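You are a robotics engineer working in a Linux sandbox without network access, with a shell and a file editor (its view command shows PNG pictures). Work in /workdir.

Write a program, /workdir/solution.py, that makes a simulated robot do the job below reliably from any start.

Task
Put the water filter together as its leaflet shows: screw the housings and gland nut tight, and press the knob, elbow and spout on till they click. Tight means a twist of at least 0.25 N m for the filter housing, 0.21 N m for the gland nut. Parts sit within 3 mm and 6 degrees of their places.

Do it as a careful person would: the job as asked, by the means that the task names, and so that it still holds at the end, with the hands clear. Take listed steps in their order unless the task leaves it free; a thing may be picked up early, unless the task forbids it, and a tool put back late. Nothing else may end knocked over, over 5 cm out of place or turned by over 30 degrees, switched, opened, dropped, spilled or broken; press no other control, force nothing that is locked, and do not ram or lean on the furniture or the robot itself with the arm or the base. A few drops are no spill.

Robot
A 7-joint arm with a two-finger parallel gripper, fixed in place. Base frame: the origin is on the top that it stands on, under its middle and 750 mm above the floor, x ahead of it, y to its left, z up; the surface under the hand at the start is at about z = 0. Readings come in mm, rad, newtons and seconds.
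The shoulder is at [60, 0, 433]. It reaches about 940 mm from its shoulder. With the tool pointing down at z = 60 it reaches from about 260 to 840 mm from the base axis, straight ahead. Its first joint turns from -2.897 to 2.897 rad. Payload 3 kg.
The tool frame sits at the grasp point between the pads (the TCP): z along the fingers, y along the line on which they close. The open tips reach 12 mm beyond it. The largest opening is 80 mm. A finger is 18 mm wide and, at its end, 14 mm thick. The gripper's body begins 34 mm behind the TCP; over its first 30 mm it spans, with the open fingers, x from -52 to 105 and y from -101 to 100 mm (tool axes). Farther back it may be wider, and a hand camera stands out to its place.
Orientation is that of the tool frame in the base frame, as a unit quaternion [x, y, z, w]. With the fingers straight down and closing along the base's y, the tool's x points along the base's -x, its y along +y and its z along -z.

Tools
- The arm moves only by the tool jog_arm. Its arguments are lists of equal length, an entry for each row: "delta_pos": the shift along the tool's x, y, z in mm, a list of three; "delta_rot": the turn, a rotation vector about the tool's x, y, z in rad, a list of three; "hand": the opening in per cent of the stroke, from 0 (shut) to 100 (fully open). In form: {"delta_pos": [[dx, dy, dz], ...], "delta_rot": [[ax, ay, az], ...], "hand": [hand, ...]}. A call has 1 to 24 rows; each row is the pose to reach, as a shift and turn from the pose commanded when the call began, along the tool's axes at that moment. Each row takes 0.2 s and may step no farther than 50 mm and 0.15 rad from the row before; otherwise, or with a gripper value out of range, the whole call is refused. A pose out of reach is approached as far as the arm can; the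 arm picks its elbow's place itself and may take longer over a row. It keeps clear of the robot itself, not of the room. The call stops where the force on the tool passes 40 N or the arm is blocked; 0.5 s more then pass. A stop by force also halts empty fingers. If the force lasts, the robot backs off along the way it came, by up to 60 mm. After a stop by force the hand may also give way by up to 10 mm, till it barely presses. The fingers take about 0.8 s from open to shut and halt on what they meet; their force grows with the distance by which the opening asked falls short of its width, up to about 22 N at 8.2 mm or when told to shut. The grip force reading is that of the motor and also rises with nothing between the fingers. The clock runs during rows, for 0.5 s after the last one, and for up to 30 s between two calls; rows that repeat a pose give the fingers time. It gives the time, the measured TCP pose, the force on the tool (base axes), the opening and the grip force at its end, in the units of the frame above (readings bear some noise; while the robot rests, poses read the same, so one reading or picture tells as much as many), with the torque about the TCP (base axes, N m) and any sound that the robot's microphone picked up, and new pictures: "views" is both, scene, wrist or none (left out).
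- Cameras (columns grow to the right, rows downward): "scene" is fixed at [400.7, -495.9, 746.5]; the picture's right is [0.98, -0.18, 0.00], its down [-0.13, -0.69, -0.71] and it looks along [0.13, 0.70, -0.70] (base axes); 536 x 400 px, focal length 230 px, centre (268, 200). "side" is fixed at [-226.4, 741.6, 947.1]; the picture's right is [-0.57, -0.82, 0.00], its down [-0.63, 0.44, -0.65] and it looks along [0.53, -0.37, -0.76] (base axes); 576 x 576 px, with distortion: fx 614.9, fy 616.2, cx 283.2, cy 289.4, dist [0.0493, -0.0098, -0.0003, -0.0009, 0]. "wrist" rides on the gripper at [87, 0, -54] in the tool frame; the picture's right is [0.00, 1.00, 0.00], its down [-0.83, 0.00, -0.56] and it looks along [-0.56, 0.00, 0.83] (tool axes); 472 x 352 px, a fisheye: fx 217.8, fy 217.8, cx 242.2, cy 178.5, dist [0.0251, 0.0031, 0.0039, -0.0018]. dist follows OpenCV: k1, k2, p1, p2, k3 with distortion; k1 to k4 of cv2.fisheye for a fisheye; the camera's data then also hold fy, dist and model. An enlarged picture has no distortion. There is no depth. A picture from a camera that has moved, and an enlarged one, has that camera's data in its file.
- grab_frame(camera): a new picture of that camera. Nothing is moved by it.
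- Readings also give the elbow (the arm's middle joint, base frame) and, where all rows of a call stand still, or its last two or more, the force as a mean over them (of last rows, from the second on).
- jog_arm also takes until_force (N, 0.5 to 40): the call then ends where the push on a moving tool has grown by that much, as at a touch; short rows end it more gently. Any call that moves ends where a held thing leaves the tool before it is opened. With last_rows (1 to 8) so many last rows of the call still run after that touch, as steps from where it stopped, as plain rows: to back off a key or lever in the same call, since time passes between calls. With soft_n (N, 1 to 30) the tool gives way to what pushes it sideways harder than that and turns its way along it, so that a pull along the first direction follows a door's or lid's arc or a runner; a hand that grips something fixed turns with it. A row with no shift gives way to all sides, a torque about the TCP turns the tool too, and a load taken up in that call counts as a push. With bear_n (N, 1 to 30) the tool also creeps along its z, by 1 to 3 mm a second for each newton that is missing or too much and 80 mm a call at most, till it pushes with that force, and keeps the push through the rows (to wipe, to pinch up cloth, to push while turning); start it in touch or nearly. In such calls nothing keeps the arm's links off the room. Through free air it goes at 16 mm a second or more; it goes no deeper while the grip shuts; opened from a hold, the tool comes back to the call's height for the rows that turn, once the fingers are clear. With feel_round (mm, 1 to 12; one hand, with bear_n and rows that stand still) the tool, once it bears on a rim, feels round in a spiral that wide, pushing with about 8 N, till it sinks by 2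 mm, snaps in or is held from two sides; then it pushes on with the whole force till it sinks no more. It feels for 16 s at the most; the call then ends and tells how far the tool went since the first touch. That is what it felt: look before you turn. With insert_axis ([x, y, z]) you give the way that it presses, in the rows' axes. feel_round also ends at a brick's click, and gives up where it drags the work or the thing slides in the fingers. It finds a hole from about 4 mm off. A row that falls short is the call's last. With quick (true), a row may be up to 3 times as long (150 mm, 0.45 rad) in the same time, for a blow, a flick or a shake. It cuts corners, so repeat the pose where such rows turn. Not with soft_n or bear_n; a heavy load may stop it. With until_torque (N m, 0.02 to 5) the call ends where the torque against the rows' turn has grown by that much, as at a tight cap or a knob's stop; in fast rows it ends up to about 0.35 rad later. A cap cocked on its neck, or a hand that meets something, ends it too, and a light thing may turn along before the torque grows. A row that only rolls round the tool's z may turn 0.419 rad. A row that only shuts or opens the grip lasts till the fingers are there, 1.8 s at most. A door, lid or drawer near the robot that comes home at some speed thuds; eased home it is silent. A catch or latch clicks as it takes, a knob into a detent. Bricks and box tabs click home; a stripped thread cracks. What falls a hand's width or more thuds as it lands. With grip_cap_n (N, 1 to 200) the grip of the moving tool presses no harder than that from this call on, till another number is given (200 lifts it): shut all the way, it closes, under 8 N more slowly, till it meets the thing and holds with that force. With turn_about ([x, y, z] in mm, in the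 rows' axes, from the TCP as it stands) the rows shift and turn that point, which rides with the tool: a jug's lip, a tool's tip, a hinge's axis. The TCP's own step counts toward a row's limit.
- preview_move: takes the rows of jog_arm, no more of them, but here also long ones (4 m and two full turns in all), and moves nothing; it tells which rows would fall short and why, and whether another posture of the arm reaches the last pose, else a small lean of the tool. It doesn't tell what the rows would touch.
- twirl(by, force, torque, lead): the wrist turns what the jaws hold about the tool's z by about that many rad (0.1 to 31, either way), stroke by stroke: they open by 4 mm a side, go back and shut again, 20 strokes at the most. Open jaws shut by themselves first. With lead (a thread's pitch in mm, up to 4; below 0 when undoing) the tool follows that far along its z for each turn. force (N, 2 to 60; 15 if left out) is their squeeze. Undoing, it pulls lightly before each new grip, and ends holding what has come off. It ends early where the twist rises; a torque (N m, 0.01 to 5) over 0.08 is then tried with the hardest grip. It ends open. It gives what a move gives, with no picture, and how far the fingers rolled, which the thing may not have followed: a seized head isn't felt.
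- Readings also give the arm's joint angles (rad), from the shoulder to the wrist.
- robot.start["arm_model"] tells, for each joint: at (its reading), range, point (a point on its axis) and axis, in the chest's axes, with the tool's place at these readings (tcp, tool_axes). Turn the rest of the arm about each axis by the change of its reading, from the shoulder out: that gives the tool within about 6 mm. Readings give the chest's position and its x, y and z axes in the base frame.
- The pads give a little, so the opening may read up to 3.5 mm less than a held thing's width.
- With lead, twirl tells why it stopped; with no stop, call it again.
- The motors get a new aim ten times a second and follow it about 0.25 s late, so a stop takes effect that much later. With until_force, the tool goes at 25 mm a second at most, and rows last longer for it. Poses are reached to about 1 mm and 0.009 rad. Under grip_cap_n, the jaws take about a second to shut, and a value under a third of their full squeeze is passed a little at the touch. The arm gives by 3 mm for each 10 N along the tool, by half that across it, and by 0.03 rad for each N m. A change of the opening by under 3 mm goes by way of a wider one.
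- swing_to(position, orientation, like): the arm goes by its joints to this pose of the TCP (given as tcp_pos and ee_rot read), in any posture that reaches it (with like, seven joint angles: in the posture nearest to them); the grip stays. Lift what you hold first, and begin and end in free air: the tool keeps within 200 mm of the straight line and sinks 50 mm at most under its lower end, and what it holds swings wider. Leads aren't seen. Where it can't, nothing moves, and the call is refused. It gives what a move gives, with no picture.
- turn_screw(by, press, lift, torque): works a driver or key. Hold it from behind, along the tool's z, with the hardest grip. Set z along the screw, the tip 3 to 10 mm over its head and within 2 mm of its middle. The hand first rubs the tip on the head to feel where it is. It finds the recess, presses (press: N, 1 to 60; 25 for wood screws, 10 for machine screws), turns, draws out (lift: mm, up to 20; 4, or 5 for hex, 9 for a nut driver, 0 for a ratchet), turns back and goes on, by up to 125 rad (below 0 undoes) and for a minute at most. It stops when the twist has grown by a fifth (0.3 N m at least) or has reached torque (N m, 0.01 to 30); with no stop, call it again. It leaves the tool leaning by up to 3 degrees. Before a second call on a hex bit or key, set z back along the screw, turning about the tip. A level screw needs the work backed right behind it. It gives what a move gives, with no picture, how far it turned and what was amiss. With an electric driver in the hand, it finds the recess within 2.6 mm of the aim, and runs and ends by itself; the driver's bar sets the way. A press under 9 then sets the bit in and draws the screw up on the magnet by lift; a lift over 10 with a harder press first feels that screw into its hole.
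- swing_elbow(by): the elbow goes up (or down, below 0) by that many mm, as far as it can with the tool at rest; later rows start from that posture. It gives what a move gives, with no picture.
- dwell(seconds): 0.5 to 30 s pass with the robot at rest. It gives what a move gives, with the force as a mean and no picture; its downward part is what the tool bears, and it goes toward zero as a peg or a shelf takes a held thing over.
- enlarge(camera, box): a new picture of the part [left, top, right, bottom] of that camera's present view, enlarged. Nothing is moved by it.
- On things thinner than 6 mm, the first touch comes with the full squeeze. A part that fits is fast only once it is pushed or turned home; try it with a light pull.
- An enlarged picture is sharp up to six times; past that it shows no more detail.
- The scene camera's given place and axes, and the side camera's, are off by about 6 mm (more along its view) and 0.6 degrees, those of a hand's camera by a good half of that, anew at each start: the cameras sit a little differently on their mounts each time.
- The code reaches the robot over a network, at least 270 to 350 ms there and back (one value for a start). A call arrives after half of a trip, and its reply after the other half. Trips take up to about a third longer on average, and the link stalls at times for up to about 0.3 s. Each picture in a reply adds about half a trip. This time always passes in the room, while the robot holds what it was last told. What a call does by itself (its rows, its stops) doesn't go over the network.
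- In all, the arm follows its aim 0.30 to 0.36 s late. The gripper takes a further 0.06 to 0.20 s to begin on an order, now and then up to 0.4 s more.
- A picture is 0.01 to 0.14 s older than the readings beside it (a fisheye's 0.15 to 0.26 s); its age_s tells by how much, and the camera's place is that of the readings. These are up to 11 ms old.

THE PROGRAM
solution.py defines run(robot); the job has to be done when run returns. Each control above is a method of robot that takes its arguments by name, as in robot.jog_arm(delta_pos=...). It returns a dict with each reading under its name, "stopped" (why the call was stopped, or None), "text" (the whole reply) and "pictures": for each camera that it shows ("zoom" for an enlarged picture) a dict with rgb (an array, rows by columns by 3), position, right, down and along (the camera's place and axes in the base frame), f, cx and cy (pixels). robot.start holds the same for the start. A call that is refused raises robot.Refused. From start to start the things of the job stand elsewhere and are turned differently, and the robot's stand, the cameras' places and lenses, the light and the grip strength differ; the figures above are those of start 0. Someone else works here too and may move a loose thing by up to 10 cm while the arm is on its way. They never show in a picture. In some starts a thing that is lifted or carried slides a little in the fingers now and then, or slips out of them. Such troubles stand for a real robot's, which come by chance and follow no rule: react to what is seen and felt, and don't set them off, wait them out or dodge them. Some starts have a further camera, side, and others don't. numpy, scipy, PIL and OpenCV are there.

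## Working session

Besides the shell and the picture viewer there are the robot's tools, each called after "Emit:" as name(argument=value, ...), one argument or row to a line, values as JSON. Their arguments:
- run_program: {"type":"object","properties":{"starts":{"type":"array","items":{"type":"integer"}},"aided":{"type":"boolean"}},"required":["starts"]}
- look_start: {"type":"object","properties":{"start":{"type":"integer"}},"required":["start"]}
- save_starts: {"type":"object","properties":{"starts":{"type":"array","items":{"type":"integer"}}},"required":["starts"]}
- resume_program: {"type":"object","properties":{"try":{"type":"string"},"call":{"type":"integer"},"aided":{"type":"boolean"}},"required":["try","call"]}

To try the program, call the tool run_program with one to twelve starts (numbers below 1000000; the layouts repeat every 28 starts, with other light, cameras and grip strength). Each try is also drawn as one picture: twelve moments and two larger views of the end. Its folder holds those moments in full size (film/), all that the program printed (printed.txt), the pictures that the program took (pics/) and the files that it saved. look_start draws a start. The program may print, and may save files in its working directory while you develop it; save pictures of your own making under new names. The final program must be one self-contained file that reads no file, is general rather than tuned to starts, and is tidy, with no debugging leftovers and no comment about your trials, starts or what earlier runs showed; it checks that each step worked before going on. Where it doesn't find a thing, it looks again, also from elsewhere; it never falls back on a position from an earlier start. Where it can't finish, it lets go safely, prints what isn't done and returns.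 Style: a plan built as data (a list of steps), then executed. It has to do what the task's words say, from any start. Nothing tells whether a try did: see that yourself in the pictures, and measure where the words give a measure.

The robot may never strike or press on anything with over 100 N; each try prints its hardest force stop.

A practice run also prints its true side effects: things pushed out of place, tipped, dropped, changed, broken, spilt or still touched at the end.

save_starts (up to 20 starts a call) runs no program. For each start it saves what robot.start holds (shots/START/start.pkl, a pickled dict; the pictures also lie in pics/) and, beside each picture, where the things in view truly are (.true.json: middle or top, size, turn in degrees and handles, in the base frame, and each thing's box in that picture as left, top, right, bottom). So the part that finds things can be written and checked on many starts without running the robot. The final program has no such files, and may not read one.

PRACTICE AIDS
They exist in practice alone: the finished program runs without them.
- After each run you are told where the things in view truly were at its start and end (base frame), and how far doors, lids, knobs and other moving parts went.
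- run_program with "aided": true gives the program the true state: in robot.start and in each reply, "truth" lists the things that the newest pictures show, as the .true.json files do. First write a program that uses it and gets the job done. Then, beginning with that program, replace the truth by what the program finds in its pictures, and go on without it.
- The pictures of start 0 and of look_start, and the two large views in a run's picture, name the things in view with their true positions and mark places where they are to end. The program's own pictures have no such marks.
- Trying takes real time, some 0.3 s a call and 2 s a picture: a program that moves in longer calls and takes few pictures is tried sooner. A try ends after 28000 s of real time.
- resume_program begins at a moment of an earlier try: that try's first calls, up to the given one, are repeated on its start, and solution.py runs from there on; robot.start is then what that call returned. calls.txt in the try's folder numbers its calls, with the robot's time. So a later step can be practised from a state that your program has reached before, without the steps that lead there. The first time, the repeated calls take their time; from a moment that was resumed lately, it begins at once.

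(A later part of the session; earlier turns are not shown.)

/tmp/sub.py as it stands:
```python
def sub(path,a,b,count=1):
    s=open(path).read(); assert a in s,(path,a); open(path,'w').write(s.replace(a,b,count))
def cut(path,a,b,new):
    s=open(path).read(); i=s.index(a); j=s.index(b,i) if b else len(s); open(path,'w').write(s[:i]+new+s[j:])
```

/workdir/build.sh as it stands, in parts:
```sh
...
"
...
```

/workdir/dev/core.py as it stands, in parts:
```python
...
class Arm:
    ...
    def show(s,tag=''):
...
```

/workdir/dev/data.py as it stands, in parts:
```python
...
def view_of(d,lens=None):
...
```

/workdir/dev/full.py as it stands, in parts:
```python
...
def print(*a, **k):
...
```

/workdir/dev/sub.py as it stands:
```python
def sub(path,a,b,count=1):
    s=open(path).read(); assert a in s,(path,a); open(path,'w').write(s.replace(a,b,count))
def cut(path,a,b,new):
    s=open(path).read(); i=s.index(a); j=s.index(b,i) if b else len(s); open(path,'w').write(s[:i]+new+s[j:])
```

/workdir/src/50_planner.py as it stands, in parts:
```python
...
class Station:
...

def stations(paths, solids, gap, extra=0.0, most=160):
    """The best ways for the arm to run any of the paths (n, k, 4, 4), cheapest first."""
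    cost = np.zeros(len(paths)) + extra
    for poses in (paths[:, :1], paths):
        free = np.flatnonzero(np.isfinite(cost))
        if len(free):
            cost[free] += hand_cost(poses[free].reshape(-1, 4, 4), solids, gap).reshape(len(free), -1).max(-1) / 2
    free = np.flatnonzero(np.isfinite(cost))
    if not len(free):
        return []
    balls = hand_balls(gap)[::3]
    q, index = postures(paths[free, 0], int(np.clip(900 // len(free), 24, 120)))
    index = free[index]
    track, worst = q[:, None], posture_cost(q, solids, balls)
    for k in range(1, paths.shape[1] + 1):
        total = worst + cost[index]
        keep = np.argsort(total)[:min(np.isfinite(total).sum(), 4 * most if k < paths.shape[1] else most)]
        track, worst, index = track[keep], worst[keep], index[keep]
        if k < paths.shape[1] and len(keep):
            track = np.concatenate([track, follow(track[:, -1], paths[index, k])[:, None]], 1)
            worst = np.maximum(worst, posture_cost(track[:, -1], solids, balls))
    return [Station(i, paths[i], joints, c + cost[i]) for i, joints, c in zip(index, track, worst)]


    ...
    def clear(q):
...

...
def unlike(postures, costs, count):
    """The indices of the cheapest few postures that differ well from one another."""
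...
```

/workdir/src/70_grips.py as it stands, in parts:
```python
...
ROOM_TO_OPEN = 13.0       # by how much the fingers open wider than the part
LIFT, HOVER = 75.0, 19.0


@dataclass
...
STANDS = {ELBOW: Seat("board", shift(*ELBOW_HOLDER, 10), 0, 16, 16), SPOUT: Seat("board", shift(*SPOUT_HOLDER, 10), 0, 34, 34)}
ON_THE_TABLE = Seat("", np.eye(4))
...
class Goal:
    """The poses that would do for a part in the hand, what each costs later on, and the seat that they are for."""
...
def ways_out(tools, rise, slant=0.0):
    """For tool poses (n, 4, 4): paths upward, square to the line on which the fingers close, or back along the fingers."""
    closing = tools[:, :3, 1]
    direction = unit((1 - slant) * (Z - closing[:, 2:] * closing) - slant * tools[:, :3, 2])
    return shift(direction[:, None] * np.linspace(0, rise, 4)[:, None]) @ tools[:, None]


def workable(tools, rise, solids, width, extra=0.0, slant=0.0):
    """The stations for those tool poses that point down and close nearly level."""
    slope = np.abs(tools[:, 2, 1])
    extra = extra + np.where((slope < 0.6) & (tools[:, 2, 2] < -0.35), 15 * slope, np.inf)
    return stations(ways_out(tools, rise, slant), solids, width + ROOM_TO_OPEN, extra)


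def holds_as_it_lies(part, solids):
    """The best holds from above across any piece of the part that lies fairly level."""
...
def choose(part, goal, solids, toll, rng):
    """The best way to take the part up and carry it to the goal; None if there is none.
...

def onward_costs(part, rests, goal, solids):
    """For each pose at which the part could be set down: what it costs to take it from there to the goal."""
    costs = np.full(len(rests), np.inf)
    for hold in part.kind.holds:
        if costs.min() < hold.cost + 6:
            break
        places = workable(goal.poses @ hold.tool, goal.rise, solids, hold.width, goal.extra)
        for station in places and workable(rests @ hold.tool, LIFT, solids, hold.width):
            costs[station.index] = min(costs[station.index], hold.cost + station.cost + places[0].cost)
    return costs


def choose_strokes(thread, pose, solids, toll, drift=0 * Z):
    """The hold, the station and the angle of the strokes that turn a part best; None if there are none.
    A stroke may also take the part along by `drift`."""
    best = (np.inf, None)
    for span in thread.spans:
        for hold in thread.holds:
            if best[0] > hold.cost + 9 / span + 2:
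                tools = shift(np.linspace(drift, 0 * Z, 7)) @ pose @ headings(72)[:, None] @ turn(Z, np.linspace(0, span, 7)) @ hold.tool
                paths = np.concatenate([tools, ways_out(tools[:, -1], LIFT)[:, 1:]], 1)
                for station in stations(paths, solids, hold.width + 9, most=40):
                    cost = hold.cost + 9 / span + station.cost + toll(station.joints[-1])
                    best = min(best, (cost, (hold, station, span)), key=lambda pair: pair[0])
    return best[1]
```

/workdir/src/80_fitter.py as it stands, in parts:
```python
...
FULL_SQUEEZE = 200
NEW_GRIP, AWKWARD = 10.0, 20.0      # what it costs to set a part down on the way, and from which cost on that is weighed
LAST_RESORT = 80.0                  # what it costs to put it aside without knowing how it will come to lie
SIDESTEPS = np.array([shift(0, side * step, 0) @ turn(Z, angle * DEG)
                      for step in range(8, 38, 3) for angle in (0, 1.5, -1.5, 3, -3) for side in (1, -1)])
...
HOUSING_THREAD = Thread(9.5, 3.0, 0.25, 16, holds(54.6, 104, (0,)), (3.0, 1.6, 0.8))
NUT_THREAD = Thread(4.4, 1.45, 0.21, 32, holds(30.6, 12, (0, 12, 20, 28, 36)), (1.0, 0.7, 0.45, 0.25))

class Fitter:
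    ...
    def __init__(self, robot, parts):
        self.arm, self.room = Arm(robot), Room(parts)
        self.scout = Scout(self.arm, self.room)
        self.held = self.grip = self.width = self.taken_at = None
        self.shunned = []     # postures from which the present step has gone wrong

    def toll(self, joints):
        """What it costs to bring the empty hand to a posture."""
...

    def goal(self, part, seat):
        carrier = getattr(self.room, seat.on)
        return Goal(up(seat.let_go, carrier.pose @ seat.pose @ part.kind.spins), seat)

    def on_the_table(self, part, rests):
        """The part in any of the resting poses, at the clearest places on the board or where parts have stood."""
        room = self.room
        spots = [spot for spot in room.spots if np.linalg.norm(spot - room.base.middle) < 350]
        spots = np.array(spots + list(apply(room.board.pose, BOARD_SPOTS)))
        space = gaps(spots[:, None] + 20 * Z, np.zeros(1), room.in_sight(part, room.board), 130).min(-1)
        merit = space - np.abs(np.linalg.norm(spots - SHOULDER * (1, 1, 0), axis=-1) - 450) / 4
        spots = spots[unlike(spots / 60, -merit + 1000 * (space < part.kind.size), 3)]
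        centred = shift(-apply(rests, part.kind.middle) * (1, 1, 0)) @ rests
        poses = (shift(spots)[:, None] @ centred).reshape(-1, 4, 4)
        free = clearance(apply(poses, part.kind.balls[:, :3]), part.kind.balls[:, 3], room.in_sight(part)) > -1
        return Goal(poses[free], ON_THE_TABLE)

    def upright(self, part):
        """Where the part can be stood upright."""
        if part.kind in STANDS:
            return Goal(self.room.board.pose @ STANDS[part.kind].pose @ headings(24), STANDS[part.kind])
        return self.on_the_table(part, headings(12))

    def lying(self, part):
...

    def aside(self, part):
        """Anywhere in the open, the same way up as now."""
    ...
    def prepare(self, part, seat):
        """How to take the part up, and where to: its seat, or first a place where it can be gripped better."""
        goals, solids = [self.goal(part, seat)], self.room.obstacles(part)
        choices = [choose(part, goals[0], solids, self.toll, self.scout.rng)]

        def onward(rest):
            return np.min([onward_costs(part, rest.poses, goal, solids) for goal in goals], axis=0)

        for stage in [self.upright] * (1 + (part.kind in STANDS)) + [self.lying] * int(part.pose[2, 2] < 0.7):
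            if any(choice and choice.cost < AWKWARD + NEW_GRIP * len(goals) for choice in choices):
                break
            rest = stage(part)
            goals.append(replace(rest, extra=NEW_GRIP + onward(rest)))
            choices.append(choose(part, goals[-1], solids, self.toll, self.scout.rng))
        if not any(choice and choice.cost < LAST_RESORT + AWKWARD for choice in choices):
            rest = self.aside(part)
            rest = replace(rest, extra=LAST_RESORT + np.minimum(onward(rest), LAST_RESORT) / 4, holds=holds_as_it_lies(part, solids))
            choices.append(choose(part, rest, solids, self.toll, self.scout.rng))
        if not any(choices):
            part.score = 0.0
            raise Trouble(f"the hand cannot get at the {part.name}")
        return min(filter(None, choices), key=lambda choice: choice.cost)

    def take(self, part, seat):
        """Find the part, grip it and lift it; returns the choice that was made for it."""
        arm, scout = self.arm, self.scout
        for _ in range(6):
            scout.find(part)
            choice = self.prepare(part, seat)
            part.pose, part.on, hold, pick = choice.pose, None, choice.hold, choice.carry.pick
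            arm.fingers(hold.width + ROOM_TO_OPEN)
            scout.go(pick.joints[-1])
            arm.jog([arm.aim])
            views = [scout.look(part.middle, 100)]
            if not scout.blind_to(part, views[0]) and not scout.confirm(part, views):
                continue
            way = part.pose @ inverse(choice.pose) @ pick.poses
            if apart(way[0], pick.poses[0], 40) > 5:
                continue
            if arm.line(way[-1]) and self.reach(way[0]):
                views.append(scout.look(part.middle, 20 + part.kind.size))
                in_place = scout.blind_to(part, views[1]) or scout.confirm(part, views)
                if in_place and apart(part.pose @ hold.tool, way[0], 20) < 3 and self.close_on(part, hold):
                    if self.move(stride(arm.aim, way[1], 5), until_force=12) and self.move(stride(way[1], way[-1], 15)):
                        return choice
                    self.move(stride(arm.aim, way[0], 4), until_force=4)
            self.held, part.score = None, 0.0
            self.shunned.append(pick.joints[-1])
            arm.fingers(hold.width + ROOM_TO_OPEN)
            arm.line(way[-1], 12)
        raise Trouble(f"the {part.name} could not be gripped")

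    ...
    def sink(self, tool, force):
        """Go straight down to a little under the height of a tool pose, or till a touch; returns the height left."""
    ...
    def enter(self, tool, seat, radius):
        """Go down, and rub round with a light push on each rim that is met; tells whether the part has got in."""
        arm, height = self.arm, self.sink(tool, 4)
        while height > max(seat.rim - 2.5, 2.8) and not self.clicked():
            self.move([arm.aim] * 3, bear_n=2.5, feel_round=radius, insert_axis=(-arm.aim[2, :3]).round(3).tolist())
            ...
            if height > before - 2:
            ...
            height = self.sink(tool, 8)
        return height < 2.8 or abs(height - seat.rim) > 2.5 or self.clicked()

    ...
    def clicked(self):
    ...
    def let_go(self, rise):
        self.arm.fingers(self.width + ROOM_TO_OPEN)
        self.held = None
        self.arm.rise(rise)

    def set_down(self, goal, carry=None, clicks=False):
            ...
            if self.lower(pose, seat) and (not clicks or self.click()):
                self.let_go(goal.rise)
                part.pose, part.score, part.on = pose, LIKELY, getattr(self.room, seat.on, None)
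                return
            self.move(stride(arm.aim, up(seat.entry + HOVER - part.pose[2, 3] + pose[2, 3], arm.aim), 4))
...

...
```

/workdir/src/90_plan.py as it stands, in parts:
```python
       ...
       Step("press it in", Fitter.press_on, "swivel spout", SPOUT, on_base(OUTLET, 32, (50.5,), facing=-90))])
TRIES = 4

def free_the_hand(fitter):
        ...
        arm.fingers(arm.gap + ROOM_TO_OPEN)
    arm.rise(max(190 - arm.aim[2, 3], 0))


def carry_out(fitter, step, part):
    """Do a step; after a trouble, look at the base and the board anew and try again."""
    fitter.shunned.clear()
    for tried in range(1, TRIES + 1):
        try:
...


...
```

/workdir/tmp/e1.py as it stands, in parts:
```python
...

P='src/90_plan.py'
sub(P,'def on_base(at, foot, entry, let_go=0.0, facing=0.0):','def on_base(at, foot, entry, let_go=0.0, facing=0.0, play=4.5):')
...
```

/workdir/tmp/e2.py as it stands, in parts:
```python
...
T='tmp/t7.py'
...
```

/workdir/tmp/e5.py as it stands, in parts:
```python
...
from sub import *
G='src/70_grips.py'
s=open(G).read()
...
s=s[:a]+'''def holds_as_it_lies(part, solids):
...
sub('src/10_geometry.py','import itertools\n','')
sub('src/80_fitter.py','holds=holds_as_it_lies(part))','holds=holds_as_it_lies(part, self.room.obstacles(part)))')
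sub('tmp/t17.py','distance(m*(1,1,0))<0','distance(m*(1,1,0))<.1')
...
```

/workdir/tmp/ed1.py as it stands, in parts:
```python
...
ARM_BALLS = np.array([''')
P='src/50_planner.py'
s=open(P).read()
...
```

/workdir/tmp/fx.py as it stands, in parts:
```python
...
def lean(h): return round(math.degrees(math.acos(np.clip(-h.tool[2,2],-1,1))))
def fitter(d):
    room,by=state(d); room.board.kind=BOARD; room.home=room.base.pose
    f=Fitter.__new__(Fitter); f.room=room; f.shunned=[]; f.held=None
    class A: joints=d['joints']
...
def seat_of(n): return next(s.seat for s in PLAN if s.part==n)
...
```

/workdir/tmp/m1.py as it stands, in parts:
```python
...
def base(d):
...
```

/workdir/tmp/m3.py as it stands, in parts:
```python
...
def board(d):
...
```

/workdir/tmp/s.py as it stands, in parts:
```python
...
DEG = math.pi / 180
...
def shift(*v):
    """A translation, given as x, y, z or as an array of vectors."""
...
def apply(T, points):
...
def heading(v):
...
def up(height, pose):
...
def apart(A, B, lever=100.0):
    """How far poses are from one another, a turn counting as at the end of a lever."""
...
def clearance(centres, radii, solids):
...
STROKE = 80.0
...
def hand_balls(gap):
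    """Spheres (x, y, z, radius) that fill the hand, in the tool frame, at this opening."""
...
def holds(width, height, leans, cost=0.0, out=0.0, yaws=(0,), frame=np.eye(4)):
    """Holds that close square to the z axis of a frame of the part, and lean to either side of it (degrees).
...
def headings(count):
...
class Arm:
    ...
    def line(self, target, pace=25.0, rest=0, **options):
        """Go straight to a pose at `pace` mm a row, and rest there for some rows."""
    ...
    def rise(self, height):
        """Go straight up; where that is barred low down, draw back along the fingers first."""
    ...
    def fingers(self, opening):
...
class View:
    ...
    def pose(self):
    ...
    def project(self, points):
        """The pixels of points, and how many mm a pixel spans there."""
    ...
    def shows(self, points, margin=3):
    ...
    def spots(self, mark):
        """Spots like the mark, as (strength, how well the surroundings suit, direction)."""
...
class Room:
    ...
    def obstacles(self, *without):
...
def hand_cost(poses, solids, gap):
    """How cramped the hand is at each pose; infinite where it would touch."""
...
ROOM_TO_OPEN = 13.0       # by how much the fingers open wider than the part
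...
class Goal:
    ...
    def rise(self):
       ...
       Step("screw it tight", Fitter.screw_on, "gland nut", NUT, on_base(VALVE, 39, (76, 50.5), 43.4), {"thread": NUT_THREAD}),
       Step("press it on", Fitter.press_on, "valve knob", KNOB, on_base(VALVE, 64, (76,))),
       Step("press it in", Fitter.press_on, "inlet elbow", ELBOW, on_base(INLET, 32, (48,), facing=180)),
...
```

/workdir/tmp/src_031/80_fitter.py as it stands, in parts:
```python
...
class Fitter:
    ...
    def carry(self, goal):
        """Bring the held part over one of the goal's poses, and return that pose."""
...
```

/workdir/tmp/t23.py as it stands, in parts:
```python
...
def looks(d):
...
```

```bash
cd /workdir && python3 - <<'E'
import sys; sys.path.insert(0,'dev')
from sub import *
sub('src/80_fitter.py','holds(30.6, 12, (0, 12, 20, 28, 36))','holds(30.6, 12, (0, 12, 20, 28, 36, 44, 50))')
sub('src/70_grips.py','@ pose @ headings(72)[:, None]','@ pose @ headings(120)[:, None]')
sub('src/90_plan.py','TRIES = 4','TRIES = 6')
E
./build.sh && cat > tmp/t39.py <<'E'
from fx import *
for st,k in ((33,508),(33,515),(34,446),(34,441),(47,625),(37,443),(40,480),(43,394),(44,536)):
        L=looks('046',st)
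        d=L[k]; f,room,by=fitter(d); p=by['gland nut']
        seat=seat_of('gland nut'); solids=room.obstacles(p); pose=room.base.pose@seat.pose
        t=time.time(); s=choose_strokes(NUT_THREAD,pose,solids,f.toll); print(st,k,s and (lean(s[0]),round(s[1].cost),s[2]),round(time.time()-t,1), hand_cost(s[1].poses[:7],solids,39.6).round(1))
E
cd tmp && python3 t39.py; cd ..; ./lg.sh 046 38 'STEP swivel' 'END' | cut -c1-170 | grep -v FINAL | head -90
```

```text
1983 solution.py
33 508 (50, 11, 0.45) 0.8 [9.4 7.5 7.  6.6 6.6 7.  8.7]
33 515 (50, 11, 0.45) 0.8 [9.1 7.4 6.9 6.6 6.6 7.  8.7]
34 446 (50, 11, 0.45) 0.7 [9.1 7.3 6.9 6.6 6.6 7.  8.7]
34 441 (50, 11, 0.45) 0.7 [9.1 7.4 6.9 6.6 6.6 7.  8.7]
47 625 (44, 10, 0.45) 0.8 [8.  4.7 3.8 3.7 4.  5.2 9.1]
37 443 (44, 9, 0.45) 1.0 [6.  4.3 3.7 3.7 4.  5.2 9.1]
40 480 (50, 12, 0.7) 1.4 [ 8.8  6.   5.9  6.3  6.4  6.9 10.9]
43 394 (44, 5, 1.0) 1.6 [3.5 3.2 3.1 3.2 3.5 3.5 3.8]
44 536 (20, 6, 1.0) 1.4 [3.2 3.2 3.4 3.5 3.5 3.3 3.6]
STEP spout #708 t1803 cpu 146
LOCA #715 board  s0.54 by [ 0.4 -1.8] 0.65 riders 
SRCH #715 spout True s0.69 (13.2,-511.8,10.0 y39 t0.0) err [-0.6,-0.4,0.0] tilt 1 views 2 cpu 0.2
PREP spout at (13.2,-511.8,10.0 y39 t0.0) err [-0.6,-0.4,0.0] tilt 1 cost 10 lean 15 w10 to base cpu 0
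CONF #719 spout True s1.00 moved 0.1 (13.3,-511.8,10.0 y39 t0.0) err [-0.6,-0.4,0.0] tilt 1
CONF #722 spout True s1.00 moved 0.0 (13.4,-511.9,10.0 y39 t0.0) err [-0.5,-0.3,0.0] tilt 1
GRIP spout True gap 8.9 of 10 force 34.1
MOVED #726 spout [38.0,-492.0,161.0] -> [67.0,-305.0,15.0] tilt 88 tcp [  74. -426.  234.]
PRINT spout: the swivel spout slipped out of the fingers
LOCA #734 base {'widely': True} s0.67 by [0.7 0.7] 0.12 riders [0.6,-0.3,0.0] [-0.6,0.0,0.0] [0.2,0.3,0.0]
LOCA #740 board {'widely': True} s0.59 by [-0.1 -0.1] -0.19 riders 
LOCA #746 board  s0.55 by [0.1 0.1] 0.03 riders 
SRCH #746 spout True s0.63 (26.2,-232.2,13.8 y-129 t92.9) err [-2.4,-0.2,3.9] tilt 88 views 2 cpu 2.1
PREP spout at (26.2,-232.2,13.8 y-129 t92.9) err [-2.4,-0.2,3.9] tilt 88 cost 116 lean 81 w11.0 to table cpu 10
CONF #750 spout True s1.00 moved 1.3 (29.2,-230.9,13.8 y-131 t92.9) err [-1.1,0.3,3.9] tilt 88
CONF #753 spout True s1.00 moved 0.3 (29.0,-231.3,13.8 y-130 t92.9) err [-1.0,0.0,3.9] tilt 88
GRIP spout True gap 11.1 of 11.0 force 34.1
SIGHT #759 spout foot moved [0. 0. 0.] turned [0. 0. 0.] err [0.2,0.2,4.3] tilt 88 (before err [0.2,0.2,4.3] tilt 88) base moved [0. 0.] goal (0.7,-330.3,21.2 y-129 t92.9
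LOWER spout True calls 2 d [-0.5 -0.6 -1.8] err [-0.0,-0.7,2.6] tilt 90
LOCA #769 board  s0.60 by [-0.3 -0.4] 0.02 riders 
SRCH #769 spout True s0.67 (-1.6,-331.8,15.0 y-129 t90.0) err [-1.4,-0.1,-1.0] tilt 90 views 2 cpu 2.3
PREP spout at (-1.6,-331.8,15.0 y-129 t90.0) err [-1.4,-0.1,-1.0] tilt 90 cost 105 lean 90 w11.0 to table cpu 10
CONF #773 spout True s1.00 moved 0.7 (-0.3,-330.8,15.0 y-130 t90.0) err [-1.0,0.5,-1.0] tilt 90
CONF #776 spout True s1.00 moved 0.3 (-0.0,-330.7,15.0 y-130 t90.0) err [-0.7,0.6,-1.0] tilt 90
GRIP spout True gap 11.0 of 11.0 force 33.7
SIGHT #782 spout foot moved [ 0.1  0.  21.9] turned [-0.  0.  0.] err [0.8,1.3,-11.6] tilt 90 (before err [0.8,1.3,10.3] tilt 90) base moved [0. 0.] goal (-80.2,-358.3,15
LOWER spout True calls 2 d [-0.   0.3 -1.5] err [0.3,2.0,-12.0] tilt 90
LOCA #792 board  s0.54 by [0.1 0.4] 0.07 riders 
SRCH #792 spout True s0.67 (-84.4,-361.1,15.5 y-129 t90.0) err [-1.3,0.2,-0.5] tilt 90 views 2 cpu 2.5
PREP spout at (-84.4,-361.1,15.5 y-129 t90.0) err [-1.3,0.2,-0.5] tilt 90 cost 34 lean 50 w10 to board cpu 1
CONF #796 spout True s1.00 moved 0.9 (-83.6,-361.7,15.5 y-129 t90.0) err [-1.1,-0.8,-0.5] tilt 90
CONF #799 spout True s1.00 moved 0.7 (-81.8,-360.2,15.5 y-130 t90.0) err [-0.9,-0.1,-0.5] tilt 90
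GRIP spout True gap 8.6 of 10 force 34.0
LOCA #806 board  s0.46 by [-0.7 -1.2] 0.67 riders 
SIGHT #806 spout foot moved [0. 0. 0.] turned [0. 0. 0.] err [0.3,0.4,0.2] tilt 2 (before err [0.3,0.4,0.2] tilt 2) base moved [0. 0.] goal (13.4,-514.1,10.0 y-65 t0.0)
LOWER spout True calls 2 d [-0.6  0.6  0.5] err [-0.3,-0.1,0.4] tilt 1
LOCA #817 board  s0.54 by [ 0.3 -0.3] 0.09 riders 
SRCH #817 spout True s0.69 (12.5,-514.6,10.0 y-62 t0.0) err [-1.5,-1.2,-0.0] tilt 1 views 2 cpu 1.4
PREP spout at (12.5,-514.6,10.0 y-62 t0.0) err [-1.5,-1.2,-0.0] tilt 1 cost 10 lean 30 w10 to base cpu 0
CONF #821 spout True s1.00 moved 0.8 (12.9,-514.3,10.0 y-62 t0.0) err [-0.8,-0.9,-0.0] tilt 1
CONF #824 spout True s1.00 moved 0.4 (13.0,-514.6,10.0 y-61 t0.0) err [-0.4,-1.0,-0.0] tilt 1
GRIP spout True gap 9.3 of 10 force 34.0
LOCA #831 base  s0.39 by [ 0.4 -0.5] -0.09 riders [1.1,-0.9,0.0] [-0.2,-0.5,0.0] [0.5,-0.2,0.0]
SIGHT #831 spout foot moved [ 1.4 -0.   2.4] turned [0. 0. 0.] err [-0.5,0.5,-3.1] tilt 1 (before err [-0.5,0.5,-0.4] tilt 1) base moved [ 0.4 -0.5] goal (150.5,-265.9,32
LOWER spout True calls 3 d [ 0.2 -0.  14.8] err [0.1,1.3,-3.1] tilt 1
LOCA #844 base  s0.39 by [0.1 0.1] 0.08 riders [1.1,-0.6,0.0] [-0.1,-0.3,0.0] [0.7,-0.1,0.0]
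SIGHT #844 spout foot moved [0. 0. 0.] turned [0. 0. 0.] err [-0.2,0.8,-2.4] tilt 1 (before err [-0.2,0.8,-2.4] tilt 1) base moved [0.1 0.1] goal (150.8,-265.9,32.0 y135 
LOWER spout True calls 3 d [ 0.5 -0.1 14.9] err [-0.4,1.0,-3.1] tilt 1
PRINT spout: the swivel spout would not go on
LOCA #858 board  s0.53 by [-0.   0.5] -0.27 riders 
SIGHT #858 spout foot moved [0. 0. 0.] turned [0. 0. 0.] err [0.4,0.2,-3.1] tilt 1 (before err [0.4,0.2,-3.1] tilt 1) base moved [0. 0.] goal (13.3,-513.8,10.0 y70 t0.0)
LOWER spout True calls 3 d [-0.8 -1.1 31.2] err [-0.1,-0.3,-2.9] tilt 1
MOVED #862 spout [24.0,-484.0,120.0] -> [-68.0,-236.0,41.0] tilt 99 tcp [  13. -514.  169.]
MOVED #863 spout [-68.0,-236.0,41.0] -> [-60.0,-199.0,6.0] tilt 90 tcp [  14. -512.  229.]
LOCA #871 base {'widely': True} s0.65 by [-0.4  0.4] 0.04 riders [0.6,-0.1,0.0] [-0.6,0.1,0.0] [0.3,0.3,0.0]
LOCA #877 board {'widely': True} s0.48 by [0.3 0.6] -0.51 riders 
LOCA #883 board  s0.40 by [ 0.  -0.2] 0.29 riders 
SRCH #883 spout False s0.00 (13.3,-513.5,10.0 y70 t0.0) err [84.4,-284.0,80.0] tilt 90 views 2 cpu 0.6
SRCH #889 spout False s0.00 (13.3,-513.5,10.0 y70 t0.0) err [84.4,-284.0,80.0] tilt 90 views 2 cpu 0.7
SRCH #889 spout False s0.00 (13.3,-513.5,10.0 y70 t0.0) err [84.4,-284.0,80.0] tilt 90 views 2 cpu 0.7
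SRCH #889 spout False s0.00 (13.3,-513.5,10.0 y70 t0.0) err [84.4,-284.0,80.0] tilt 90 views 2 cpu 0.7
SRCH #920 spout True s0.51 (-126.2,-150.8,5.0 y-113 t90.0) err [-8.4,-10.8,-1.0] tilt 90 views 20 cpu 1.6
SRCH #930 spout True s0.66 (-141.3,-175.0,5.0 y50 t90.0) err [-2.1,0.6,-1.0] tilt 90 views 2 cpu 1.8
PREP spout at (-141.3,-175.0,5.0 y50 t90.0) err [-2.1,0.6,-1.0] tilt 90 cost 23 lean 65 w10 to base cpu 2
CONF #935 spout True s1.00 moved 0.5 (-141.1,-175.8,5.0 y51 t90.0) err [-1.6,0.4,-1.0] tilt 90
CONF #938 spout True s1.00 moved 0.7 (-140.5,-176.4,5.0 y51 t90.0) err [-1.0,0.0,-1.0] tilt 90
GRIP spout True gap 8.6 of 10 force 34.5
LOCA #945 base  s0.44 by [-1.2 -0.9] 0.05 riders [-0.6,-1.0,0.0] [-1.8,-0.8,0.0] [-0.9,-0.6,-0.0]
SIGHT #945 spout foot moved [0. 0. 0.] turned [0. 0. 0.] err [1.0,1.5,1.1] tilt 5 (before err [1.0,1.5,1.1] tilt 5) base moved [-1.2 -0.9] goal (149.4,-266.5,32.0 y135 t0
LOWER spout True calls 12 d [3.1 2.8 2.8] err [3.1,3.7,-0.2] tilt 2
LOCA #963 base  s0.46 by [0.9 0. ] 0.21 riders [-1.0,-1.7,0.0] [-0.9,-0.7,0.0] [-0.9,-1.7,-0.0]
PRINT spout: the swivel spout came loose again
MOVED #966 spout [130.0,-246.0,132.0] -> [263.0,-248.0,19.0] tilt 74 tcp [ 230. -267.  246.]
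MOVED #967 spout [263.0,-248.0,19.0] -> [270.0,-258.0,6.0] tilt 90 tcp [ 336. -212.  284.]
LOCA #972 base {'widely': True} s0.62 by [1.  1.3] -0.07 riders [0.1,-0.5,0.0] [0.1,0.6,0.0] [0.1,-0.4,0.0]
LOCA #978 board {'widely': True} s0.62 by [0.1 0.2] -0.23 riders 
SRCH #984 spout False s0.00 (151.6,-265.3,32.0 y135 t0.0) err [-141.3,15.6,102.0] tilt 90 views 2 cpu 1.4
SRCH #990 spout True s0.72 (201.5,-308.0,5.8 y-31 t90.6) err [-1.4,-1.9,0.1] tilt 90 views 2 cpu 1.6
SRCH #997 spout True s0.81 (201.3,-308.2,5.8 y-31 t90.6) err [-1.6,-2.1,0.1] tilt 90 views 2 cpu 2.3
PREP spout at (201.3,-308.2,5.8 y-31 t90.6) err [-1.6,-2.1,0.1] tilt 90 cost 113 lean 91 w11.0 to table cpu 9
CONF #1003 spout True s1.00 moved 0.8 (201.2,-308.0,5.8 y-31 t90.6) err [-1.9,-1.4,0.1] tilt 90
CONF #1006 spout True s1.00 moved 0.1 (201.1,-307.8,5.8 y-31 t90.6) err [-2.0,-1.3,0.1] tilt 90
GRIP spout True gap 10.4 of 11.0 force 33.6
SIGHT #1012 spout foot moved [0. 0. 0.] turned [0. 0. 0.] err [-0.9,2.6,0.4] tilt 90 (before err [-0.9,2.6,0.4] tilt 90) base moved [0. 0.] goal (378.2,1.0,6.8 y-61 t90.6
LOWER spout True calls 2 d [-0.5 -0.  -1.3] err [-1.1,2.9,-0.2] tilt 90
SRCH #1022 spout True s0.68 (376.8,-3.6,2.6 y-61 t89.0) err [-2.0,-0.6,-2.2] tilt 90 views 2 cpu 2.3
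PREP spout at (376.8,-3.6,2.6 y-61 t89.0) err [-2.0,-0.6,-2.2] tilt 90 cost 38 lean 65 w10 to board cpu 3
CONF #1026 spout True s1.00 moved 0.7 (377.4,-5.0,2.6 y-60 t89.0) err [-1.6,-1.1,-2.2] tilt 90
CONF #1030 spout True s1.00 moved 0.4 (377.6,-4.6,2.6 y-60 t89.0) err [-1.4,-0.8,-2.2] tilt 90
GRIP spout True gap 8.2 of 10 force 33.5
```

```bash
cd /workdir && python3 - <<'E'
import sys; sys.path.insert(0,'dev')
from sub import *
p='src/80_fitter.py'
sub(p,'''        arm, height = self.arm, self.sink(tool, 4)
        while height > max(seat.rim - 2.5, 2.8) and not self.clicked():''','''        arm, height, doubt = self.arm, self.sink(tool, 4), max(0.3 * seat.rim, 2.5)
        while height > max(seat.rim - doubt, 2.8) and not self.clicked():''')
sub(p,'abs(height - seat.rim) > 2.5 or','abs(height - seat.rim) > doubt or')
sub(p,'''        self.arm.fingers(self.width + ROOM_TO_OPEN)
        self.held = None
        self.arm.rise(rise)
''','''        """Open the fingers and go up; where they would catch on the part, draw them back first."""
        arm, solids, balls = self.arm, self.held.solids(), hand_balls(self.width + ROOM_TO_OPEN)
        arm.fingers(self.width + ROOM_TO_OPEN)
        self.held = None
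        if clearance(apply(up(np.linspace(10, rise, 12), arm.aim), balls[:, :3]), balls[:, 3], solids).min() < 0:
            arm.line(arm.aim @ shift(0, 0, -20), 4, until_force=8)
        arm.rise(rise)
''')
sub('src/90_plan.py','''    arm.rise(max(190 - arm.aim[2, 3], 0))
''','''    arm.rise(max(190 - arm.aim[2, 3], 0))
    arm.fingers(STROKE)
''')
E
./build.sh; cd tmp; time python3 t38.py; cd ..;  ./lg.sh 046 34 'STEP inlet' 'END' | grep -E "PREP|PRINT" | cut -c1-170 | head -12;  ./lg.sh 046 141 'STEP inlet' 'END' | grep -E "PREP|PRINT" | cut -c1-170 | head -8
```

```text
1988 solution.py
34 (50.7,-352.6,18.2) yaw 163.8 tilt 90 [ 0.03 -0.   -1.  ] base (298.5,-73.7,0.0) yaw -135.6 tilt 0 board (93.5,-334.2,-0.0) yaw -135.1 tilt 0
 seat ['25w16:4', '35w16:2', '65w33:11']
 holder [ 194.64 -350.53   10.  ] ['0w16:3', '0w16:2', '15w16:2', '15w16:2', '15w16:2', '15w16:2', '25w16:2', '25w16:2', '25w16:3', '25w16:3', '35w16:3', '35w16:3', '35w16:9', '35w16:8', '35w33:2', '35w33:3', '35w33:4', '35w33:7', '45w33:3', '45w33:3', '45w33:9', '55w33:6', '55w33:6']
  onward [inf inf inf inf inf inf inf inf inf inf inf inf inf 13. 10. 10.  9. 10. inf inf inf inf inf inf]
 holder with onward ['0w16:23', '0w16:23', '15w16:21', '15w16:21', '25w16:22', '25w16:22', '35w16:23', '35w16:29']
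  onward2 [inf inf inf 26. inf inf inf 28. 25. 25. inf inf inf 13. 10. 10.  9. 10. inf inf inf 26. 28. inf]
 holder2 ['0w16:23', '0w16:23', '15w16:21', '15w16:38', '15w16:39', '15w16:21', '25w16:22', '25w16:39', '25w16:40', '25w16:22', '35w16:23', '35w16:39', '35w16:29', '35w33:38', '35w33:39', '35w33:46', '45w33:39', '45w33:39']
 lying spots [[37.0, -369.0, 18.0], [94.0, -313.0, 18.0], [528.0, 141.0, 8.0]] 120
  lying onward [(1, 24), (1, 24), (1, 24), (1, 24), (1, 24), (1, 24), (1, 24), (1, 24), (1, 24), (1, 24), (1, 24), (1, 24), (1, 24), (1, 24), (1, 24), (1, 24), (1, 24), (1, 24), (1, 24), (1, 25)]
  lying onward []
  lying onward [(1, 62), (1, 61)]
 picks ['90w40:4', '90w40:6', '90w40:4', '90w40:2', '115w33:8', '115w33:10']
 spots [[431.0, 287.0], [229.0, 139.0], [537.0, 17.0], [786.0, 85.0], [528.0, 141.0], [602.0, 211.0], [-5.0, -184.0], [-150.0, -196.0]]
141 (586.2,60.0,8.0) yaw -152.8 tilt 90 [-0.  0.  1.] base (290.4,235.9,0.0) yaw 0.0 tilt 0 board (620.1,252.4,-0.0) yaw 0.1 tilt 0
 seat ['65w33:16']
 holder [560.01 335.35  10.  ] ['0w16:2', '0w16:2', '15w16:2', '15w16:2', '15w16:2', '15w16:2', '25w16:2', '25w16:2', '25w16:2', '25w16:2', '35w16:2', '35w16:2', '35w16:4', '35w16:3', '35w33:2', '35w33:2', '35w33:3', '35w33:3', '45w33:2', '45w33:2', '45w33:12', '45w33:19', '55w33:6', '55w33:6']
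  onward [inf inf inf inf inf inf inf inf inf inf inf inf inf inf inf inf inf inf inf inf inf inf inf inf]
 holder with onward []
  onward2 [inf inf inf inf inf inf inf inf inf inf inf inf inf inf inf inf inf inf inf inf inf inf inf inf]
 holder2 []
 lying spots [[46.0, 450.0, 8.0], [570.0, 74.0, 8.0], [605.0, 237.0, 18.0]] 120
  lying onward [(-1, 30), (-1, 29), (-1, 29), (-1, 29), (-1, 29), (-1, 29), (-1, 29), (-1, 29), (-1, 29), (-1, 29), (-1, 29), (-1, 29), (-1, 29), (-1, 30), (-1, 29), (-1, 29), (-1, 29), (-1, 30), (-1, 30), (-1, 29)]
  lying onward []
  lying onward []
 picks ['90w33:3', '90w33:3', '90w40:3', '90w40:3', '55w33:9', '65w33:4', '90w40:4', '90w40:3', '90w33:2', '90w33:2', '90w40:2', '90w40:2', '115w33:3', '115w33:4', '90w40:3', '90w40:8']
 spots [[219.0, 76.0], [107.0, 339.0], [377.0, 315.0], [46.0, 450.0], [252.0, 341.0], [-133.0, 342.0], [570.0, 74.0], [630.0, 468.0], [647.0, 417.0]]
PREP elbow at (-20.7,-442.9,8.0 y122 t90.0) err [-0.1,-0.3,-0.0] tilt 90 cost 111 lean 90 w15.0 to table cpu 10
PREP elbow at (53.4,-355.4,18.0 y153 t90.0) err [-0.3,-0.3,0.0] tilt 90 cost 111 lean 90 w15.0 to table cpu 8
PREP elbow at (53.3,-355.2,18.0 y153 t90.0) err [-0.3,-0.2,-0.0] tilt 90 cost 111 lean 90 w15.0 to table cpu 8
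PREP elbow at (53.1,-355.7,17.6 y154 t90.3) err [-0.4,0.2,-0.7] tilt 90 cost 112 lean 90 w15.0 to table cpu 7
PREP elbow at (52.5,-354.3,18.2 y155 t90.3) err [0.2,0.2,-0.2] tilt 90 cost 112 lean 90 w15.0 to table cpu 8
PREP elbow at (52.7,-354.9,18.2 y155 t90.3) err [-0.5,-0.4,-0.2] tilt 90 cost 112 lean 90 w15.0 to table cpu 8
PRINT elbow: no grip on the inlet elbow suits its seat
PREP elbow at (51.9,-354.3,18.2 y155 t90.3) err [-0.2,0.1,-0.2] tilt 90 cost 111 lean 90 w15.0 to table cpu 8
PREP elbow at (53.8,-354.7,18.2 y156 t90.3) err [-0.1,-0.6,-0.2] tilt 90 cost 112 lean 90 w15.0 to table cpu 8
PREP elbow at (51.7,-353.3,18.2 y158 t90.3) err [0.2,-0.6,-0.2] tilt 90 cost 112 lean 90 w15.0 to table cpu 9
PREP elbow at (52.2,-354.3,18.2 y158 t90.3) err [-0.2,-0.6,-0.2] tilt 90 cost 112 lean 90 w15.0 to table cpu 9
PREP elbow at (52.0,-353.3,18.2 y158 t90.3) err [-0.3,-0.7,-0.2] tilt 90 cost 112 lean 90 w15.0 to table cpu 9
PREP elbow at (729.5,151.1,16.4 y-77 t103.1) err [0.3,-0.3,-0.1] tilt 104 cost 117 lean 91 w16.0 to table cpu 4
PREP elbow at (546.7,74.3,8.0 y-72 t90.0) err [1.4,0.5,0.0] tilt 90 cost 33 lean 65 w33 to base cpu 1
PREP elbow at (490.3,63.0,8.0 y-70 t90.0) err [1.0,-0.1,-0.0] tilt 90 cost 33 lean 65 w33 to base cpu 1
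PRINT elbow: the inlet elbow slipped out of the fingers
PREP elbow at (542.2,-102.0,8.0 y-175 t90.0) err [0.1,0.3,-0.0] tilt 90 cost 111 lean 90 w10.0 to table cpu 5
PREP elbow at (589.1,61.7,8.0 y-146 t90.0) err [1.0,0.6,-0.0] tilt 90 cost 110 lean 90 w10.0 to table cpu 5
PREP elbow at (588.8,61.9,8.0 y-146 t90.0) err [0.7,0.8,-0.0] tilt 90 cost 110 lean 90 w10.0 to table cpu 5
PREP elbow at (588.6,62.5,8.0 y-146 t90.0) err [0.4,0.3,0.0] tilt 90 cost 110 lean 90 w10.0 to table cpu 5
real	0m8.582s
user	0m8.598s
sys	0m0.180s
```

```bash
cd /workdir && python3 - <<'E'
import sys; sys.path.insert(0,'dev')
from sub import *
p='src/50_planner.py'
sub(p,'''def stations(paths, solids, gap, extra=0.0, most=160):
    """The best ways for the arm to run any of the paths (n, k, 4, 4), cheapest first."""''','''def ranks(groups):
    """For each entry, how many entries of the same group come before it."""
    order = np.argsort(groups, kind="stable")
    return (np.arange(len(groups)) - np.searchsorted(groups[order], groups[order]))[np.argsort(order)]


def stations(paths, solids, gap, extra=0.0, most=160, each=160):
    """The best ways for the arm to run any of the paths (n, k, 4, 4), cheapest first: so many at most, in all and for each."""''')
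sub(p,'''        total = worst + cost[index]
        keep = np.argsort(total)[:min(np.isfinite(total).sum(), 4 * most if k < paths.shape[1] else most)]
''','''        total, spare = worst + cost[index], 4 if k < paths.shape[1] else 1
        keep = np.argsort(total)[:np.isfinite(total).sum()]
        keep = keep[ranks(index[keep]) < spare * each][:spare * most]
''')
p='src/70_grips.py'
sub(p,'def workable(tools, rise, solids, width, extra=0.0, slant=0.0):','def workable(tools, rise, solids, width, extra=0.0, slant=0.0, **limits):')
sub(p,'width + ROOM_TO_OPEN, extra)\n','width + ROOM_TO_OPEN, extra, **limits)\n')
cut(p,'def onward_costs','def choose_strokes','''def priced(kind, goal, rests, solids):
    """The rests, each pose with what it costs to bring the part on from there to the goal, by any number of new grips."""
    goals = [goal, *rests]
    poses, ends = np.concatenate([each.poses for each in goals]), np.cumsum([len(each.poses) for each in goals])
    extra = np.concatenate([each.extra + np.zeros(len(each.poses)) for each in goals])
    table = np.full((len(kind.holds), len(poses)), np.inf)
    for row, hold in zip(table, kind.holds):
        for station in workable(poses @ hold.tool, LIFT, solids, hold.width, most=len(poses), each=1):
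            row[station.index] = station.cost
    there = np.arange(len(poses)) < ends[0]
    onward = np.where(there, 0, np.inf)
    for _ in range(6):
        in_hand = (table + onward).min(1) + [hold.cost for hold in kind.holds]
        onward = np.where(there, 0, NEW_GRIP + extra + (table + in_hand[:, None]).min(0))
    return [replace(rest, extra=costs) for rest, costs in zip(rests, np.split(onward, ends)[1:])]


''')
sub(p,'LIFT, HOVER = 75.0, 19.0\n','''LIFT, HOVER = 75.0, 19.0
NEW_GRIP = 10.0           # what it costs to set a part down on the way
''')
p='src/80_fitter.py'
sub(p,'''NEW_GRIP, AWKWARD = 10.0, 20.0      # what it costs to set a part down on the way, and from which cost on that is weighed
LAST_RESORT = 80.0                  # what it costs to put it aside without knowing how it will come to lie
''','''AWKWARD = 30.0            # the cost from which on a new grip on the way is weighed
LAST_RESORT = 160.0       # what it costs to put a part aside without knowing how it will come to lie
''')
cut(p,'        goals, solids = [self.goal','        if not any(choices):','''        goal, solids = self.goal(part, seat), self.room.obstacles(part)
        rests, choices = [self.upright(part), self.lying(part)], []

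        def offer(goals, limit):
            """Weigh these goals too; tells whether there is still no choice under the limit."""
            choices.extend(filter(None, (choose(part, each, solids, self.toll, self.scout.rng) for each in goals)))
            return all(choice.cost > limit for choice in choices)

        if offer([goal], AWKWARD) and offer(priced(part.kind, goal, rests, solids), LAST_RESORT):
            rest = priced(part.kind, goal, [*rests, self.aside(part)], solids)[-1]
            extra = LAST_RESORT + np.minimum(rest.extra, LAST_RESORT) / 4 + self.staleness(rest.poses)
            offer([replace(rest, extra=extra, holds=holds_as_it_lies(part, solids))], np.inf)
''')
sub(p,'''        if not any(choices):''','''        if not choices:''')
sub(p,'min(filter(None, choices), key=','min(choices, key=')
sub(p,'''        self.shunned = []     # postures from which the present step has gone wrong
''','''        self.shunned = []     # postures from which the present step has gone wrong
        self.rested = []      # poses at which its part has been set down
''')
sub(p,'''    def goal(self, part, seat):''','''    def staleness(self, poses):
        """What it costs to set the part down as it has been set down before."""
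        return sum((6.0 * (apart(poses, pose, 40) < 25) for pose in self.rested), np.zeros(len(poses)))

    def goal(self, part, seat):''')
sub(p,'''        spots = spots[unlike(spots / 60, -merit + 1000 * (space < part.kind.size), 3)]''','''        spots = spots[unlike(spots / 60, -merit + 1000 * (space < part.kind.size), 5)]''')
sub(p,'return Goal(poses[free], ON_THE_TABLE)','return Goal(poses[free], ON_THE_TABLE, self.staleness(poses[free]))')
sub(p,'''            return Goal(self.room.board.pose @ STANDS[part.kind].pose @ headings(24), STANDS[part.kind])
''','''            poses = self.room.board.pose @ STANDS[part.kind].pose @ headings(24)
            return Goal(poses, STANDS[part.kind], self.staleness(poses))
''')
sub(p,'''                self.let_go(goal.rise)
''','''                self.let_go(goal.rise)
                self.rested.append(pose)
''')
sub(p,'''        for _ in range(6):
            choice = self.take(part, seat)''','''        for _ in range(8):
            choice = self.take(part, seat)''')
sub('src/90_plan.py','    fitter.shunned.clear()\n','    fitter.shunned, fitter.rested = [], []\n')
sub('tmp/fx.py','f.shunned=[];','f.shunned=[]; f.rested=[];')
E
./build.sh; cat > tmp/t40.py <<'E'
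from fx import *
def chain(f,p,seat,n=8):
    out=[]
    for _ in range(n):
        t=time.process_time()
        try: c=f.prepare(p,seat)
        except Trouble as e: out.append(str(e)); break
        pose=c.goal.poses[c.carry.place.index]; f.arm.joints=c.carry.place.joints[-1]
        out.append(f"{lean(c.hold)}w{c.hold.width:.0f}>{c.goal.seat.on or 'table'}{pose[:2,3].round().astype(int).tolist()}h{heading(pose[:3,0])/DEG:.0f}y{pose[2,1]:.0f}z{pose[2,2]:.0f} c{c.cost:.0f} {time.process_time()-t:.0f}s")
        if c.goal.seat is seat: out.append('DONE'); break
        p.pose=pose; f.rested.append(pose)
    return ' | '.join(out)
if __name__=='__main__':
  for a in sys.argv[1:]:
    st,k=map(int,a.split(':'))
    L=looks('046',st); ks=[k for k in sorted(L) if L[k]['step']=='inlet elbow' and not L[k]['held']]; d=L[ks[k]]
    f,room,by=fitter(d); p=by['inlet elbow']
    print(a,show(p.pose),chain(f,p,seat_of(p.name)),flush=True)
E
cd tmp; (python3 t40.py 34:-3 34:2 > a.txt &  python3 t40.py 141:-3 40:2 >b.txt; wait); cat a.txt b.txt
```

```text
2004 solution.py
34:-3 (50.7,-352.6,18.2) yaw 163.8 tilt 90 90w40>table[58, -365]h126y-1z0 c100 5s | 35w33>board[195, -351]h-150y0z1 c78 8s | 0w16>board[195, -351]h90y-0z1 c44 6s | 25w16>base[414, 40]h44y-0z1 c15 4s | DONE
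34:2 (-20.7,-442.9,8.0) yaw 122.2 tilt 90 45w33>board[195, -350]h150y0z1 c82 8s | 25w16>board[195, -350]h-90y0z1 c49 5s | 0w16>board[195, -350]h90y-0z1 c30 5s | 25w16>base[414, 40]h44y-0z1 c14 1s | DONE
141:-3 (586.2,60.0,8.0) yaw -152.8 tilt 90 90w33>table[664, 242]h54y1z0 c137 7s | 55w33>board[560, 335]h150y-0z1 c114 6s | 0w16>board[560, 335]h-30y0z1 c80 6s | 55w33>table[694, 258]h180y-1z0 c65 6s | 65w33>base[128, 236]h-180y-0z1 c31 7s | DONE
40:2 (275.1,-136.5,8.0) yaw 85.4 tilt 90 90w33>table[-12, 476]h-54y-1z0 c67 9s | 45w33>board[392, 98]h89y-0z1 c40 9s | 35w16>base[263, 519]h90y-0z1 c10 1s | DONE
```

```bash
cd /workdir && python3 - <<'E'
import sys; sys.path.insert(0,'dev')
from sub import *
p='src/70_grips.py'
sub(p,'shift(direction[:, None] * np.linspace(0, rise, 4)[:, None])','shift(direction[:, None] * np.linspace(0, rise, 4).T[..., None])')
sub(p,'''    table = np.full((len(kind.holds), len(poses)), np.inf)
    for row, hold in zip(table, kind.holds):
        for station in workable(poses @ hold.tool, LIFT, solids, hold.width, most=len(poses), each=1):
            row[station.index] = station.cost
    there = np.arange(len(poses)) < ends[0]
''','''    table, there = np.full((len(kind.holds), len(poses)), np.inf), np.arange(len(poses)) < ends[0]
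    for row, hold in zip(table, kind.holds):
        for station in workable(poses @ hold.tool, np.where(there, goal.rise, LIFT), solids, hold.width, most=len(poses), each=1):
            row[station.index] = station.cost
''')
E
./build.sh; cat > tmp/t41.py <<'E'
from fx import *
ims=[]
for st,name,rng in ((30,'gland nut',(450,520)),(44,'valve knob',(585,662))):
    L=looks('046',st)
    for k in sorted(L):
        d=L[k]
        if rng[0]<=k<=rng[1] and not d['held']:
            t=[t for t in d['truth'] if name.split()[-1] in t['name']]
            if not t: continue
            t=t[0]; v=view_of(d); c=np.array(t['centre'],float)
            if v.shows(c,20) and np.linalg.norm(v.eye-c)<330:
                u,px=v.project(c); r=int(26/px); im=np.pad(v.rgb,((r,r),(r,r),(0,0)))[int(u[1]):int(u[1])+2*r,int(u[0]):int(u[0])+2*r]
                im=cv2.resize(im,(200,200),interpolation=cv2.INTER_CUBIC); cv2.putText(im,f"{st}/{k} t{t['tilt']} {px:.2f}",(2,14),0,0.45,(255,0,0),1); ims.append(im); print(st,k,t['centre'],t['tilt'],round(px,2))
ims+= [np.zeros_like(ims[0])]*(-len(ims)%6)
cv2.imwrite('a.png',np.vstack([np.hstack(ims[i:i+6]) for i in range(0,len(ims),6)])[...,::-1])
E
cd tmp; python3 t41.py
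```

```text
2003 solution.py
30 456 [-80.0, -284.0, 7.0] 0 0.22
30 460 [-80.0, -284.0, 7.0] 0 0.23
30 465 [-80.0, -284.0, 7.0] 0 0.37
30 468 [-80.0, -284.0, 7.0] 0 0.16
30 491 [-81.0, -225.0, 7.0] 180 0.23
30 495 [-81.0, -225.0, 7.0] 180 0.23
30 504 [-81.0, -225.0, 7.0] 180 0.22
30 508 [-81.0, -225.0, 7.0] 180 0.23
30 513 [-81.0, -225.0, 7.0] 180 0.36
30 517 [-81.0, -225.0, 7.0] 180 0.16
44 601 [175.0, -320.0, 14.0] 86 0.22
44 605 [175.0, -320.0, 14.0] 86 0.22
44 609 [175.0, -320.0, 14.0] 86 0.32
44 612 [175.0, -320.0, 14.0] 86 0.16
44 648 [358.0, -126.0, 10.0] 180 0.22
44 652 [358.0, -126.0, 10.0] 180 0.22
44 657 [358.0, -126.0, 10.0] 180 0.37
44 660 [358.0, -126.0, 10.0] 180 0.16
```

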